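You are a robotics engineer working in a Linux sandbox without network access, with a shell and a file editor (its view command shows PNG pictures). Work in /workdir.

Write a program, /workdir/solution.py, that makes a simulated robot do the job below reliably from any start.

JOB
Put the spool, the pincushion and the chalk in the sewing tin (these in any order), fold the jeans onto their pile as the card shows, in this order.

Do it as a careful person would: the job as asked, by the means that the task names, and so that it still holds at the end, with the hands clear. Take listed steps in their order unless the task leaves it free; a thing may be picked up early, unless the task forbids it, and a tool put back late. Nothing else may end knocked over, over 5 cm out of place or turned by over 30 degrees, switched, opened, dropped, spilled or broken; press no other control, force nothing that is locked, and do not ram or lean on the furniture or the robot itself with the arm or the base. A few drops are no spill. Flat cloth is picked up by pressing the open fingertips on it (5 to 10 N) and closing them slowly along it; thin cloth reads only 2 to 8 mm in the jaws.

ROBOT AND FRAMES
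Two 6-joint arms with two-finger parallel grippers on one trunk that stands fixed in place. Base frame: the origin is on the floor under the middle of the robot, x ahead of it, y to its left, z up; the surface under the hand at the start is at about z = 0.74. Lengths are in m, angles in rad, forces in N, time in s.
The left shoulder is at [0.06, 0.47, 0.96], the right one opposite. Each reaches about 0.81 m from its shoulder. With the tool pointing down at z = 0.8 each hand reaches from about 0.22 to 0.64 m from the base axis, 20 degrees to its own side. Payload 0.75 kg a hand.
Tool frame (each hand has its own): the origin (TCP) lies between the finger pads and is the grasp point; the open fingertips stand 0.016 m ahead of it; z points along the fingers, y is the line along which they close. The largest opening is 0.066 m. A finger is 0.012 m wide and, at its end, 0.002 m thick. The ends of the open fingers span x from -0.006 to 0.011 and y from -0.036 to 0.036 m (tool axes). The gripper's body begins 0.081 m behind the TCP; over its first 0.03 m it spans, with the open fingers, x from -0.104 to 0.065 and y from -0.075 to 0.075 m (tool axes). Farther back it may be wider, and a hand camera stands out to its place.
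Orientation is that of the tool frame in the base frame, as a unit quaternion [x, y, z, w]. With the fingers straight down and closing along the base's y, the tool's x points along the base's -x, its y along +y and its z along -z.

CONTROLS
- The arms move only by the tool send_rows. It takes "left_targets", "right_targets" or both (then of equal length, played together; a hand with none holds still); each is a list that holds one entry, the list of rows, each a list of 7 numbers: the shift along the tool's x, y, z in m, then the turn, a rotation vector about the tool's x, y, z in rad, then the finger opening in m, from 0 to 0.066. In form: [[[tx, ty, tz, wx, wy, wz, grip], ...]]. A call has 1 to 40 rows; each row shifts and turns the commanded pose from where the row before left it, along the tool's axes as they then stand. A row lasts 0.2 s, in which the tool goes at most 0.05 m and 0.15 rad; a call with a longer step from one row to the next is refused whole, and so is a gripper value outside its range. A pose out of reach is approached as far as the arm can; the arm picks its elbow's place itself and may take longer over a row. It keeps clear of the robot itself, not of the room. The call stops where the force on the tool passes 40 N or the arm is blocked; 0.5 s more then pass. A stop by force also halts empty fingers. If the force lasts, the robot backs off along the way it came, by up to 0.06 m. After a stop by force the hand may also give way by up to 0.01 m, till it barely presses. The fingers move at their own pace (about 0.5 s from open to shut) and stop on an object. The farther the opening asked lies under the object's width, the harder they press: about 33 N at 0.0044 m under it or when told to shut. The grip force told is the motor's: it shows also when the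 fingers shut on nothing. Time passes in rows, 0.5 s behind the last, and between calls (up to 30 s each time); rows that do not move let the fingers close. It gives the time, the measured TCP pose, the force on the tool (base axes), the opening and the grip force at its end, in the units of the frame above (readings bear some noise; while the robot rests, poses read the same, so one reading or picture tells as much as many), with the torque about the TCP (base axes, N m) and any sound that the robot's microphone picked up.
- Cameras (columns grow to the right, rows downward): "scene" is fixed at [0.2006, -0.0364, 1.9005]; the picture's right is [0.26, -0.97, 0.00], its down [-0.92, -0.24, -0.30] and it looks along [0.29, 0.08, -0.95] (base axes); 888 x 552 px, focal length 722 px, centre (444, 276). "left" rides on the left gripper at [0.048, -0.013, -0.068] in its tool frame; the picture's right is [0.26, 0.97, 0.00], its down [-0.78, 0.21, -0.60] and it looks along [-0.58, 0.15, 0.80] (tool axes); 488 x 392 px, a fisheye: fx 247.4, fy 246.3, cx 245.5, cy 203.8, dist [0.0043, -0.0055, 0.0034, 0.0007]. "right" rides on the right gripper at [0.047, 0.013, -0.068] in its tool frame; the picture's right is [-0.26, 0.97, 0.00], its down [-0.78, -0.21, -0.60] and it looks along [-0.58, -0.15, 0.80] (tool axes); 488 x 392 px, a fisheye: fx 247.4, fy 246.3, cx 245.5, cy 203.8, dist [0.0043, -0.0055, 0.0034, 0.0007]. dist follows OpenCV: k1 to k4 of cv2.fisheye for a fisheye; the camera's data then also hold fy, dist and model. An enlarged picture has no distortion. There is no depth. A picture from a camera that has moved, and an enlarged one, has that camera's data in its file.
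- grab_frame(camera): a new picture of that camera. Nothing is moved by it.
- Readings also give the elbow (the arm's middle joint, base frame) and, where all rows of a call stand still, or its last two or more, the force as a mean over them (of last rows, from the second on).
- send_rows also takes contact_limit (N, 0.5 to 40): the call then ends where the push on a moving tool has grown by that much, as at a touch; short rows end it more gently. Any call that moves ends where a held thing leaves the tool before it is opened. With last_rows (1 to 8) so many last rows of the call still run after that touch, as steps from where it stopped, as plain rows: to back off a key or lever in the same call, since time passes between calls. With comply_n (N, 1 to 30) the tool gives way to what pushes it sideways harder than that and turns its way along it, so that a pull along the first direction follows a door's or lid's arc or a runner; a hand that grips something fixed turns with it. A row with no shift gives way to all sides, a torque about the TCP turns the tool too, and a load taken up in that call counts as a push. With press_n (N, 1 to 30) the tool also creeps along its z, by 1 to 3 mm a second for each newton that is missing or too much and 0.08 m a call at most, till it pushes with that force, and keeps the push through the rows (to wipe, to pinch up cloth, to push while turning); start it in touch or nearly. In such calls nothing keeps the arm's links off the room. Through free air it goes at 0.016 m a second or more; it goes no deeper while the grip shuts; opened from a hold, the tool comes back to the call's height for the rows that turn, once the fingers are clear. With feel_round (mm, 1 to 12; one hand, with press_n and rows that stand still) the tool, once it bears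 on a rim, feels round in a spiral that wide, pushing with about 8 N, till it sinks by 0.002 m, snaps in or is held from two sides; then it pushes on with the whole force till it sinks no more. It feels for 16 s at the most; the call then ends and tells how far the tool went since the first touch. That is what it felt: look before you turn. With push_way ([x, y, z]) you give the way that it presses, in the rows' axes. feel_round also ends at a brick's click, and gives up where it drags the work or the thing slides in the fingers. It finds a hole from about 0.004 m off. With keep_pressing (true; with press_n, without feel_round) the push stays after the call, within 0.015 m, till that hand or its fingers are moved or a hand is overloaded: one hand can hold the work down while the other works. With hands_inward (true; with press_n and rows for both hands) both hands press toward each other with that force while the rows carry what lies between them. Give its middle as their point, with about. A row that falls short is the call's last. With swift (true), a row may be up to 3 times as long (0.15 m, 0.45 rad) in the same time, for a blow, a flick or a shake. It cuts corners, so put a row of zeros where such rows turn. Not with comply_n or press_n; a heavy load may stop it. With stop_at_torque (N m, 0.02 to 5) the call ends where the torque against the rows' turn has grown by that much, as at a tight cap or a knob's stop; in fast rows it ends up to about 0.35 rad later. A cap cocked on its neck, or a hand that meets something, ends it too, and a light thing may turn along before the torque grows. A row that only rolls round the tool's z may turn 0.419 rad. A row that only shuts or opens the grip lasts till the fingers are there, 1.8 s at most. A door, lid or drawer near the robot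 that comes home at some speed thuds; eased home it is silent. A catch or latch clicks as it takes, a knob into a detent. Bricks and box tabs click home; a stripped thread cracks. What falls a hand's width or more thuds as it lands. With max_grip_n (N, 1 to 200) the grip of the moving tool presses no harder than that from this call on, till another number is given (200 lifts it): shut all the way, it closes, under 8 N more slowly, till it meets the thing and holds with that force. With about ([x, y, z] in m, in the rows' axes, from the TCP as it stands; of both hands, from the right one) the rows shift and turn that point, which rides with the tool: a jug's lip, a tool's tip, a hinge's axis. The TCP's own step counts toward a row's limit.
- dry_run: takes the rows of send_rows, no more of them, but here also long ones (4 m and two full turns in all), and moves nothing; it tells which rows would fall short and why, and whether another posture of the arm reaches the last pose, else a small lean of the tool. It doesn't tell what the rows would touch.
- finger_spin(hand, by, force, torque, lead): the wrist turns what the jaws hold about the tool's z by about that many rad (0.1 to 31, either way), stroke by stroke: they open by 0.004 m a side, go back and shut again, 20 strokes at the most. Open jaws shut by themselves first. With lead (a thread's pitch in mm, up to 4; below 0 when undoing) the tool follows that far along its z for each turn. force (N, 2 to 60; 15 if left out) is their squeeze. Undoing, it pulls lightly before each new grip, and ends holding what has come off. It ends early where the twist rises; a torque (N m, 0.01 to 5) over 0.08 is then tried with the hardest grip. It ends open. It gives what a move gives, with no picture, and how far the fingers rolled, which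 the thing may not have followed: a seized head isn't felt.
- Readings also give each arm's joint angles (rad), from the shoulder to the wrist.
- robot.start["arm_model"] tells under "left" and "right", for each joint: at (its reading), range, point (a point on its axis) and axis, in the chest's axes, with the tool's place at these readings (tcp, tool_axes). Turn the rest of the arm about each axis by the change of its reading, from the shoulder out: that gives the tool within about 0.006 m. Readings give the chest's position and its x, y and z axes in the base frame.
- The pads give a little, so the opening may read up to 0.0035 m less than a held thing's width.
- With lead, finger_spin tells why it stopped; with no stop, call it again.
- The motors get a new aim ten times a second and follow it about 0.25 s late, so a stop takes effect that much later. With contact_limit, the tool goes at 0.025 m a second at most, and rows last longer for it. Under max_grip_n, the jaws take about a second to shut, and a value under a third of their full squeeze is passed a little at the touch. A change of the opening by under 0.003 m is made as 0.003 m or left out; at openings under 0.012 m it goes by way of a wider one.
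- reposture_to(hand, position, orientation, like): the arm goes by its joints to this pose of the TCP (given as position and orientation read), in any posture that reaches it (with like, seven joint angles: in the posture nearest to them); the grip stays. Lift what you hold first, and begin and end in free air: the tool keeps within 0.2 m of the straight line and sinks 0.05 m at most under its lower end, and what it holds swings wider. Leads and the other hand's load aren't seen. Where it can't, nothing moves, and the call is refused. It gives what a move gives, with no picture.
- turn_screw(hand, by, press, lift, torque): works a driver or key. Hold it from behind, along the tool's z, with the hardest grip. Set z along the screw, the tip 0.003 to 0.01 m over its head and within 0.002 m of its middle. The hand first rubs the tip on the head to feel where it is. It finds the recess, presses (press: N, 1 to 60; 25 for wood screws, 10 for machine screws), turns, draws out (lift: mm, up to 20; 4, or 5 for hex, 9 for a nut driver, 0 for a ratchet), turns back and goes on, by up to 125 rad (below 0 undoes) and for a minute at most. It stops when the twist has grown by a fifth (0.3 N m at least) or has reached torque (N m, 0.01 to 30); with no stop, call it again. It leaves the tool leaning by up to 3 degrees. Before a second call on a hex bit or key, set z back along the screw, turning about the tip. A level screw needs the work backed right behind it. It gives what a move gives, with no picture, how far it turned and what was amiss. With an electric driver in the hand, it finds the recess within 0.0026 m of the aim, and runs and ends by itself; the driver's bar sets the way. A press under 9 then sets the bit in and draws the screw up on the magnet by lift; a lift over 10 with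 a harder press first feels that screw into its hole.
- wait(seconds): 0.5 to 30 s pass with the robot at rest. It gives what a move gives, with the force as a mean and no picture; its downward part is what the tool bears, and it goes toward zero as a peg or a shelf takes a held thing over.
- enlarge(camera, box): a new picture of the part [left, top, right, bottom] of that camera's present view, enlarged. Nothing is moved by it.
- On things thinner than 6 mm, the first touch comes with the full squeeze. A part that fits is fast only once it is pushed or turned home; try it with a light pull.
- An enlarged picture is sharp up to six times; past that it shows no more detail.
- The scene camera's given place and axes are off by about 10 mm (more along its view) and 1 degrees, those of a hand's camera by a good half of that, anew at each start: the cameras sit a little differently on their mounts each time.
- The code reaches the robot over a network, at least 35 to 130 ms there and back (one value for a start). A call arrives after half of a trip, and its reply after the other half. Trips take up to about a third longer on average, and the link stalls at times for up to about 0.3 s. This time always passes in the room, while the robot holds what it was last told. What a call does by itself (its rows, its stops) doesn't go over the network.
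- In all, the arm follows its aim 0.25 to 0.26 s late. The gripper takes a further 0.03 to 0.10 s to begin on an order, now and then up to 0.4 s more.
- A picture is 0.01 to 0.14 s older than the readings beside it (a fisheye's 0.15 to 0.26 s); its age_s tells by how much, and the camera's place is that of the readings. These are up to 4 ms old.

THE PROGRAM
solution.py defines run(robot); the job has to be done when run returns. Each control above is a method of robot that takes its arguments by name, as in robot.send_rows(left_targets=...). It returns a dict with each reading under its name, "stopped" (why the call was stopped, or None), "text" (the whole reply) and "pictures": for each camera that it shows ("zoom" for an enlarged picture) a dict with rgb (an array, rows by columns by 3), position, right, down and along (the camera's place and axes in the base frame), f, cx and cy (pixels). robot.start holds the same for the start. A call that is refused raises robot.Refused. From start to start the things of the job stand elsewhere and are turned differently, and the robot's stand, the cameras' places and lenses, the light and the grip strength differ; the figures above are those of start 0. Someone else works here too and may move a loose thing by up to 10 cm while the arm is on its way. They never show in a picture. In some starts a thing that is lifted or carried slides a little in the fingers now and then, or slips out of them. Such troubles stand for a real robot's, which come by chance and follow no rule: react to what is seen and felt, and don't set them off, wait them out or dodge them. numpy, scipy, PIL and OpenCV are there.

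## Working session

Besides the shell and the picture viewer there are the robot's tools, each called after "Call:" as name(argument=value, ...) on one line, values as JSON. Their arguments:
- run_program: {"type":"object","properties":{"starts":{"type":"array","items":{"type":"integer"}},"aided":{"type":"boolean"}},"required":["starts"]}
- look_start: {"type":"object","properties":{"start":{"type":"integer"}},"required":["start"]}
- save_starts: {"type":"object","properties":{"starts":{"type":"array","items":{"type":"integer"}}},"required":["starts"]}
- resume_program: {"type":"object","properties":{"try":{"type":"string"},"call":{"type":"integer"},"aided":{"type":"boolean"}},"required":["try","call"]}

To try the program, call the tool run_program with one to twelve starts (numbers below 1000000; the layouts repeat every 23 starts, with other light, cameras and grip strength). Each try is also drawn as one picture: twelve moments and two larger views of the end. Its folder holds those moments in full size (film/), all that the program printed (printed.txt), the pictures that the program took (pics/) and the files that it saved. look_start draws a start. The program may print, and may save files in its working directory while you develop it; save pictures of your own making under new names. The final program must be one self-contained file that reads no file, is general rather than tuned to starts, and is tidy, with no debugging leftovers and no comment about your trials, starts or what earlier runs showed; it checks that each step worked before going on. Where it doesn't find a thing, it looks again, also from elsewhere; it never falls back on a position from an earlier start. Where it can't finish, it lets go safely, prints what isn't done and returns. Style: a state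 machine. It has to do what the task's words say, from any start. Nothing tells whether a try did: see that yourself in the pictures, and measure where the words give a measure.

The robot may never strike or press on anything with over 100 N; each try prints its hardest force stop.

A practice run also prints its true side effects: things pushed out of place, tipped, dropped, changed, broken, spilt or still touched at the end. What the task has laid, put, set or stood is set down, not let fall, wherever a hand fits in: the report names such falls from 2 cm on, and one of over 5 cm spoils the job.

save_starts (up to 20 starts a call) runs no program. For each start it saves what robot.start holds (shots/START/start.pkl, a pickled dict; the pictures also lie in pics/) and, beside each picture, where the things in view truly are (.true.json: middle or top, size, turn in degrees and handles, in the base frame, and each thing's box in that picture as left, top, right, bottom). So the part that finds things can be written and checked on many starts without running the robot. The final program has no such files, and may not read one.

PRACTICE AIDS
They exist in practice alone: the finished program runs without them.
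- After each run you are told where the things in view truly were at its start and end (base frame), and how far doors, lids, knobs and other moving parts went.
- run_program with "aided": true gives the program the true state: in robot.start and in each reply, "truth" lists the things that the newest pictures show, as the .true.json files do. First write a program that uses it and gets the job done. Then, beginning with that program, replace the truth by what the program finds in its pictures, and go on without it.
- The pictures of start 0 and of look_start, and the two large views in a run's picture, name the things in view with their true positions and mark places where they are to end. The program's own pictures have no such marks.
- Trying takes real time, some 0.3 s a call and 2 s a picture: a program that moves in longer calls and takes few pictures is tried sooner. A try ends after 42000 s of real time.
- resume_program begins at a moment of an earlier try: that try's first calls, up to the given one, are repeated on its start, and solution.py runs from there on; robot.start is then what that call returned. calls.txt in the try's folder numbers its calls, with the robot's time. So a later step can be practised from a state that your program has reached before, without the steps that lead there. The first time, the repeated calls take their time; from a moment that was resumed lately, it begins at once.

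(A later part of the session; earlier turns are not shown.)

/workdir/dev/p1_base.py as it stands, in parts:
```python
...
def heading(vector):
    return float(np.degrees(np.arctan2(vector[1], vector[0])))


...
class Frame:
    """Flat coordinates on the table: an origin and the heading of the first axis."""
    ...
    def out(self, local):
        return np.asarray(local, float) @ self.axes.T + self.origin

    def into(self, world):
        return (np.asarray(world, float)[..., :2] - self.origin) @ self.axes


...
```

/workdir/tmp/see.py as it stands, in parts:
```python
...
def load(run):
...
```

View /workdir/tmp/t.png

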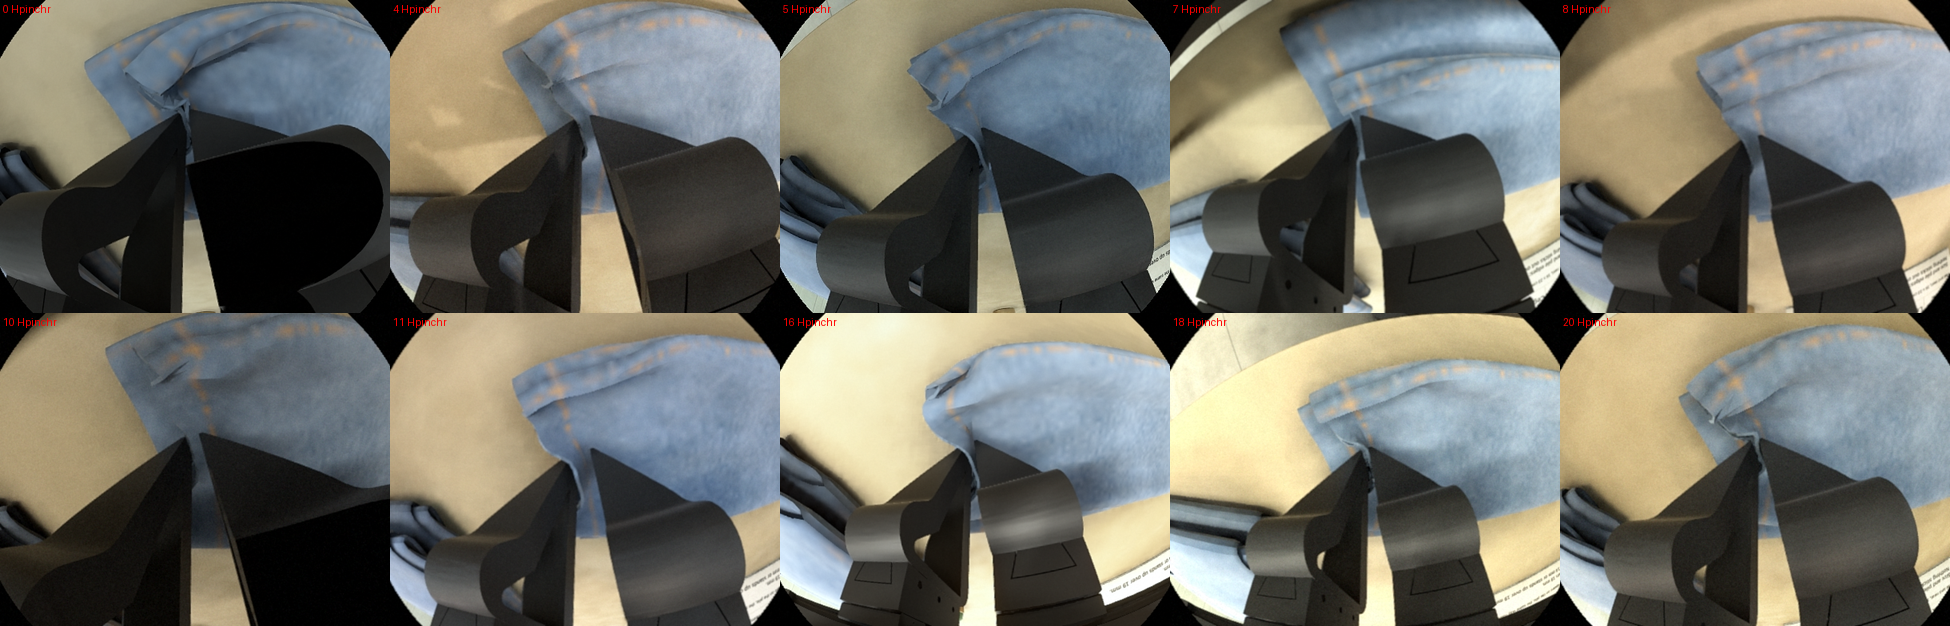

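```bash
cd /workdir && python3 tmp/see.py 5 390 010/5,11,16:hemfold,bundle,Bpinchr,Bliftl,final; for s in 5 11; do grep -E "^(hemfold|bundle|final|Bpress|Bpinch|Blift .* r |Wpinch|Wlift +JE)" runs/010_start$s/log.txt | cut -c1-170; done
```

```text
hemfold   JEANS [[-164, 315, 33], [-163, 334, 17], [-128, 629, 26], [-113, 640, 8], [-3, 637, 20], [-104, 358, 10]] top 0.779 open 0.4
Wpinch    t=63.1/605 l [0.372  0.3347 0.7443] z=[-0.01 -0.08 -1.  ] F=[-4.1, 4.8, 7.8] w=0.0062 g=8.4
Wlift     JEANS [[-164, 315, 33], [-163, 335, 18], [-103, 576, 165], [-136, 626, 56], [-73, 582, 152], [-108, 353, 30]] top 0.938 open 0.34
bundle_r expected [ 0.3492 -0.1094] -88.94536062042148 found (array([ 0.3165, -0.1265]), np.float64(-97.62584358942702), np.float64(0.12200000000000011))
bundle    JEANS [[-152, 283, 39], [-153, 300, 31], [-121, 212, 40], [-200, 290, 20], [-104, 224, 49], [-110, 282, 16]] top 0.796 open 0.25
Bpress    t=85.7/719 r [ 0.3178 -0.1135  0.7616] z=[-0.02  0.7  -0.71] F=[-6.4, -8.9, 13.4] w=0.0655 g=0.1
Bpinch    t=88.2/748 r [ 0.323  -0.0816  0.7453] z=[-0.    0.71 -0.7 ] F=[-3.1, -4.5, 11.7] w=0.0078 g=32.6
Blift     t=91.8/800 r [ 0.3154 -0.0197  1.0437] z=[ 0.01 -0.   -1.  ] F=[-6.8, -11.9, -7.3] w=0.0071 g=30.1
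final     JEANS [[-48, 0, 104], [-71, -2, 95], [-179, 238, 19], [-177, 236, -33], [-75, 279, 10], [-36, 56, 51]] top 0.847 open 0.32
hemfold   JEANS [[-162, 313, 31], [-165, 335, 18], [-145, 632, 8], [-107, 647, 8], [-18, 643, 26], [-104, 362, 9]] top 0.776 open 0.43
Wpinch    t=64.0/608 l [0.4214 0.3423 0.7438] z=[-0.01 -0.08 -1.  ] F=[-4.7, 4.0, 7.1] w=0.0108 g=30.6
Wlift     JEANS [[-162, 313, 31], [-165, 335, 18], [-113, 570, 157], [-138, 623, 64], [-82, 574, 161], [-107, 354, 30]] top 0.937 open 0.35
bundle_r expected [ 0.3712 -0.094 ] -92.35539804180654 found (array([ 0.3379, -0.1233]), np.float64(-102.6446095380716), np.float64(0.12400000000000011))
bundle    JEANS [[-157, 267, 32], [-158, 276, 33], [-121, 209, 39], [-191, 282, 23], [-97, 206, 47], [-108, 269, 16]] top 0.8 open 0.26
Bpress    t=85.9/741 r [ 0.3348 -0.1066  0.7485] z=[-0.    0.22 -0.97] F=[-1.2, -1.5, 2.4] w=0.066 g=0.1
Bpinch    t=88.4/778 r [ 0.3463 -0.073   0.7457] z=[ 0.01  0.24 -0.97] F=[-4.6, -7.4, 11.3] w=0.009 g=33.1
Blift     t=91.5/823 r [ 0.3419 -0.0085  1.0455] z=[ 0.06  0.1  -0.99] F=[2.1, 3.1, -4.5] w=0.0077 g=29.4
final     JEANS [[-20, 14, 104], [-52, 20, 101], [-176, 258, 22], [-206, 246, 8], [-91, 299, 5], [-38, 70, 50]] top 0.847 open 0.35
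```

View /workdir/tmp/t.png

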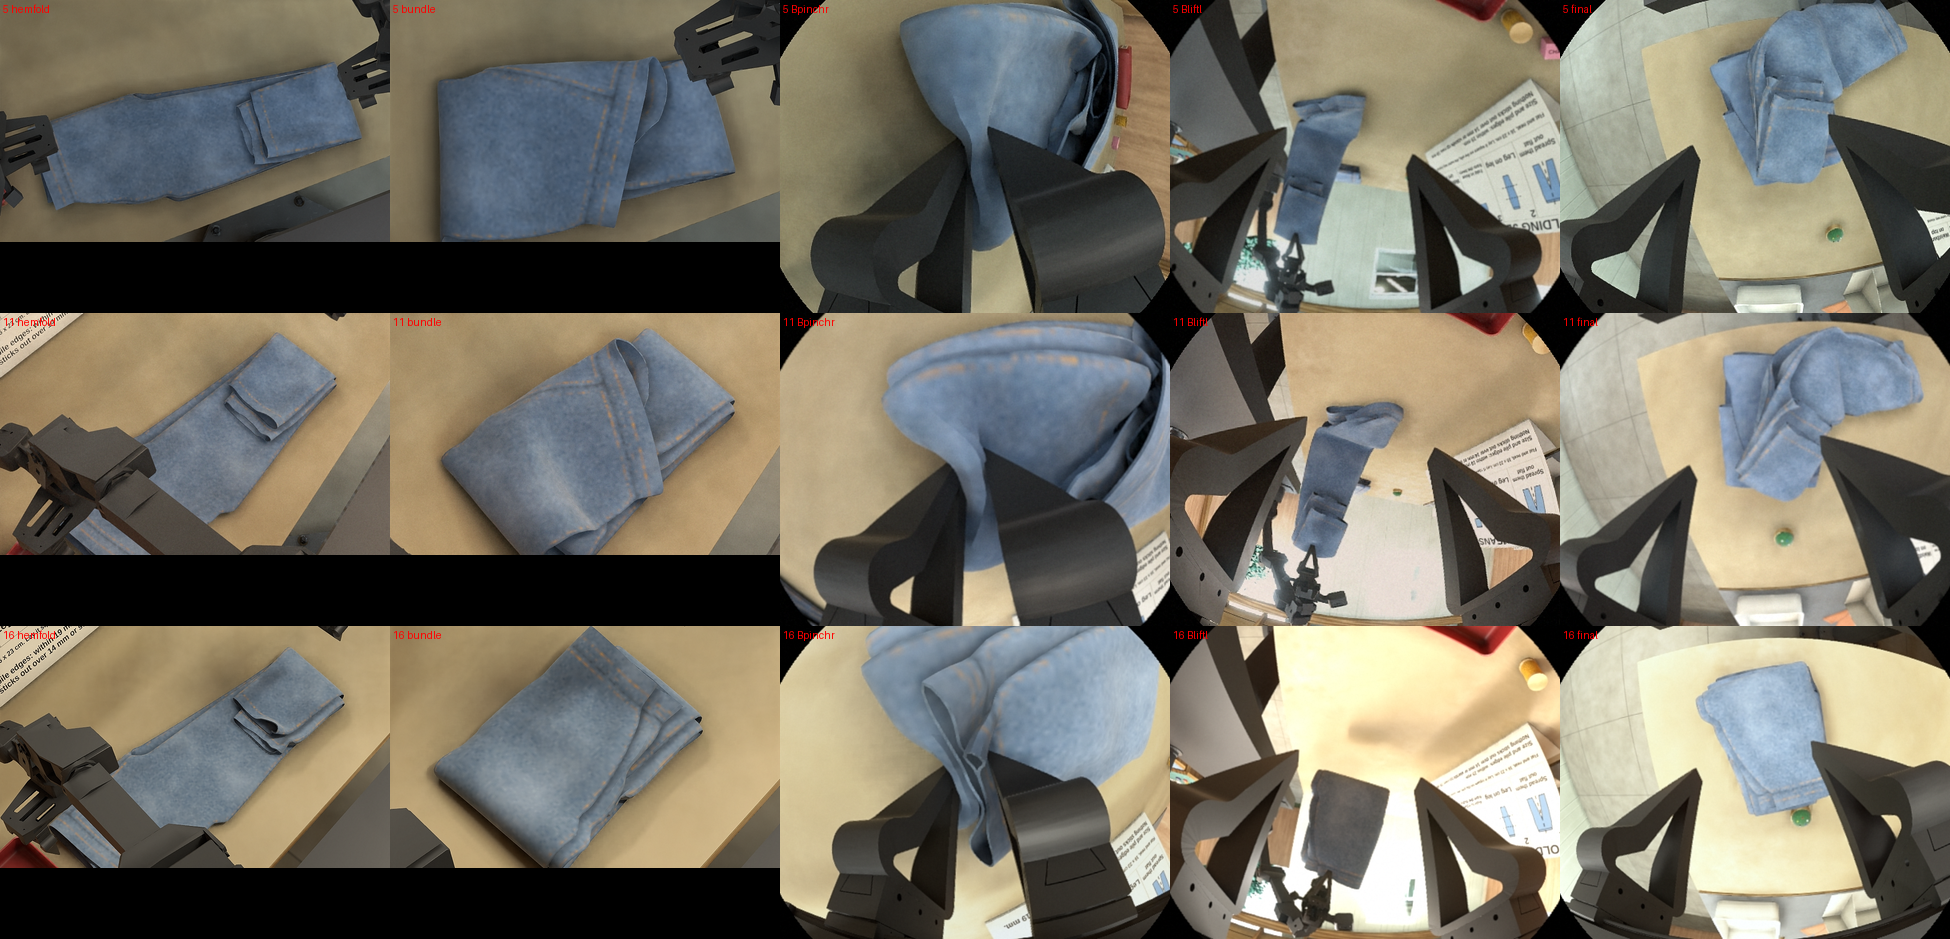

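```bash
cd /workdir && ls shots/0 shots/0/* | head -20; python3 - <<'E'
import json,glob,numpy as np
f=glob.glob('shots/0/**/*scene*.true.json',recursive=True)[0]; d=json.load(open(f))
d=d if isinstance(d,list) else d.get('things',d)
for t in d:
    if 'jeans' in t['name'] or 'tin' in t['name']: print(t)
E
```

```text
shots/0/start.pkl

shots/0:
pics
start.pkl

shots/0/pics:
000_left.json
000_left.png
000_left.true.json
000_right.json
000_right.png
000_right.true.json
000_scene.json
000_scene.png
000_scene.true.json
{'name': 'sewing tin', 'top': [0.43, 0.42, 0.744], 'size': [0.109, 0.164], 'yaw': -90.0}
{'name': 'blue jeans', 'centre': [0.47, -0.003, 0.744], 'corners': [[0.282, -0.323, 0.749], [0.658, -0.323, 0.749], [0.597, 0.321, 0.748], [0.346, 0.321, 0.751]], 'top_z': 0.759, 'own_corners': [[0.282, -0.323, 0.749], [0.658, -0.323, 0.749], [0.597, 0.321, 0.748], [0.346, 0.321, 0.751]], 'lies_open': 1.0, 'neck': [0.47, 0.322, 0.742], 'box': [250, 222, 672, 508]}
{'name': 'sewing tin', 'centre': [0.43, 0.42, 0.757], 'size': [0.115, 0.17, 0.035], 'yaw': -90.0, 'tilt': 0, 'foot_top_z': [0.74, 0.775], 'box': [157, 246, 258, 358]}
{'name': 'folded jeans', 'centre': [0.407, -0.48, 0.779], 'size': [0.186, 0.241, 0.026], 'yaw': -98.0, 'tilt': 0, 'foot_top_z': [0.766, 0.792], 'box': [684, 365, 825, 550]}
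{'name': 'folded jeans', 'centre': [0.404, -0.476, 0.753], 'size': [0.186, 0.241, 0.026], 'yaw': -100.0, 'tilt': 0, 'foot_top_z': [0.738, 0.767], 'box': [672, 370, 777, 552]}
```

```bash
cd /workdir && cat > tmp/gaps.py <<'E'
import json,glob,numpy as np
exec(open('dev/p1_base.py').read())
def truth(n):
    T={}
    for f in sorted(glob.glob(f'shots/{n}/pics/*.true.json')):
        for t in json.load(open(f)):
            if 'centre' in t: T[t['name']+('2' if t['name']=='folded jeans' and t['centre'][2]<0.77 else '')]=t
    return T
def box(t):
    F=Frame(t['centre'],t['yaw']); a,b=np.array(t['size'][:2])/2
    s=np.linspace(-1,1,60); return F.out(np.r_[np.c_[s*a,s*0+b],np.c_[s*a,s*0-b],np.c_[s*0+a,s*b],np.c_[s*0-a,s*b]])
if __name__=='__main__':
  for n in range(23):
    T=truth(n); c=np.array(T['blue jeans']['own_corners'])[:,:2]; J=Frame((c[0]+c[1])/2,heading(c[1]-c[0]))
    p=J.into(box(T['folded jeans'])); t=J.into(box(T['sewing tin']))
    m=np.abs(p[:,0]+0.135)<0.06; m2=np.abs(p[:,0]+0.135)<0.11; k=np.abs(t[:,0]+0.063)<0.05
    f=lambda a,g:(f'{g(a):.3f}' if len(a) else '  -  ')
    print(n,'J',np.round(J.origin,3),round(J.yaw,1),'hem gap',f(-p[m,1],min),f(-p[m2,1],min),f(-p[:,1],min),'waist gap',f(t[k,1]-0.644,min),f(t[:,1]-0.644,min),'waist y',np.round(J.out((-0.063,0.644)),3),'pile',T['folded jeans']['centre'][:2],T['folded jeans']['yaw'],'tin',T['sewing tin']['centre'][:2],T['sewing tin']['yaw'])
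E
python3 tmp/gaps.py
```

```text
Traceback (most recent call last):
  File "/workdir/tmp/gaps.py", line 14, in <module>
    T=truth(n); c=np.array(T['blue jeans']['own_corners'])[:,:2]; J=Frame((c[0]+c[1])/2,heading(c[1]-c[0]))
                           ~^^^^^^^^^^^^^^
KeyError: 'blue jeans'
```

```bash
cd /workdir && sed -i "s/T=truth(n); c=/T=truth(n)\n    if 'blue jeans' not in T or 'folded jeans' not in T or 'sewing tin' not in T: print(n,list(T)); continue\n    c=/" tmp/gaps.py && python3 tmp/gaps.py; ls shots/1 shots/1/pics
```

```text
0 []
1 []
2 []
3 []
4 []
5 []
6 []
7 []
8 []
9 []
10 []
11 []
12 []
13 []
14 []
15 []
16 []
17 []
18 []
19 []
20 []
21 []
22 []
shots/1:
pics
start.pkl

shots/1/pics:
000_left.json
000_left.png
000_left.true.json
000_right.json
000_right.png
000_right.true.json
000_scene.json
000_scene.png
000_scene.true.json
```

```bash
cd /workdir && sed -i "s/for t in json.load(open(f)):/d=json.load(open(f))\n        for t in (d if isinstance(d,list) else d['things']):/" tmp/gaps.py && python3 tmp/gaps.py
```

```text
0 J [ 0.47  -0.323] 0.0 hem gap 0.048 0.048 0.048 waist gap 0.041 0.041 waist y [0.407 0.321] pile [0.407, -0.48] -98.0 tin [0.43, 0.42] -90.0
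1 J [ 0.422 -0.316] 3.8 hem gap 0.030 0.030 0.030 waist gap 0.037 0.030 waist y [0.316 0.323] pile [0.418, -0.477] -108.0 tin [0.38, 0.42] -90.0
2 J [ 0.42  -0.323] 0.0 hem gap 0.047 0.046 0.042 waist gap 0.041 0.041 waist y [0.357 0.321] pile [0.383, -0.462] -88.0 tin [0.38, 0.42] -90.0
3 ['spool', 'pincushion', 'chalk', 'blue jeans', 'sewing tin']
4 ['spool', 'pincushion', 'chalk', 'blue jeans', 'sewing tin']
5 ['spool', 'pincushion', 'chalk', 'blue jeans', 'sewing tin']
6 J [ 0.45 -0.36] -2.6 hem gap 0.055 0.055 0.055 waist gap 0.025 0.024 waist y [0.416 0.286] pile [0.387, -0.513] -96.0 tin [0.43, 0.37] -90.0
7 ['spool', 'pincushion', 'chalk', 'blue jeans', 'sewing tin']
8 J [ 0.42  -0.223] 0.0 hem gap 0.074 0.067 0.055 waist gap 0.041 0.041 waist y [0.357 0.421] pile [0.388, -0.385] -83.0 tin [0.38, 0.52] -90.0
9 J [ 0.388 -0.357] -2.4 hem gap 0.119 0.099 0.054 waist gap 0.056 0.050 waist y [0.353 0.289] pile [0.388, -0.543] -70.0 tin [0.454, 0.423] 174.0
10 J [ 0.42  -0.273] 0.0 hem gap 0.087 0.087 0.087 waist gap 0.041 0.041 waist y [0.357 0.371] pile [0.39, -0.453] -90.0 tin [0.38, 0.47] -90.0
11 ['spool', 'pincushion', 'chalk', 'blue jeans', 'sewing tin']
12 ['spool', 'pincushion', 'chalk', 'blue jeans', 'sewing tin']
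13 J [ 0.436 -0.322] 1.7 hem gap 0.090 0.082 0.068 waist gap 0.041 0.037 waist y [0.355 0.32 ] pile [0.395, -0.502] -79.0 tin [0.43, 0.42] -90.0
14 ['spool', 'pincushion', 'chalk', 'blue jeans', 'sewing tin']
15 ['spool', 'pincushion', 'chalk', 'blue jeans', 'sewing tin']
16 J [ 0.489 -0.27 ] -1.7 hem gap 0.040 0.029 0.018 waist gap 0.036 0.034 waist y [0.444 0.375] pile [0.405, -0.405] -78.0 tin [0.43, 0.47] -90.0
17 J [ 0.452 -0.308] 1.4 hem gap 0.088 0.086 0.082 waist gap 0.028 0.026 waist y [0.373 0.334] pile [0.405, -0.49] -86.0 tin [0.38, 0.42] -90.0
18 J [ 0.436 -0.38 ] 0.5 hem gap 0.029 0.029 0.029 waist gap 0.048 0.047 waist y [0.368 0.264] pile [0.401, -0.532] -106.0 tin [0.43, 0.37] -90.0
19 ['spool', 'pincushion', 'chalk', 'blue jeans', 'sewing tin']
20 ['spool', 'pincushion', 'chalk', 'blue jeans', 'sewing tin']
21 ['spool', 'pincushion', 'chalk', 'blue jeans', 'sewing tin']
22 ['spool', 'pincushion', 'chalk', 'blue jeans', 'sewing tin', 'folding card']
```

```bash
cd /workdir && python3 tmp/see.py 3 600 010/16:Bdown,finalz,side,bundle_l,bundle_r,legs
```

```text
(no output)
```

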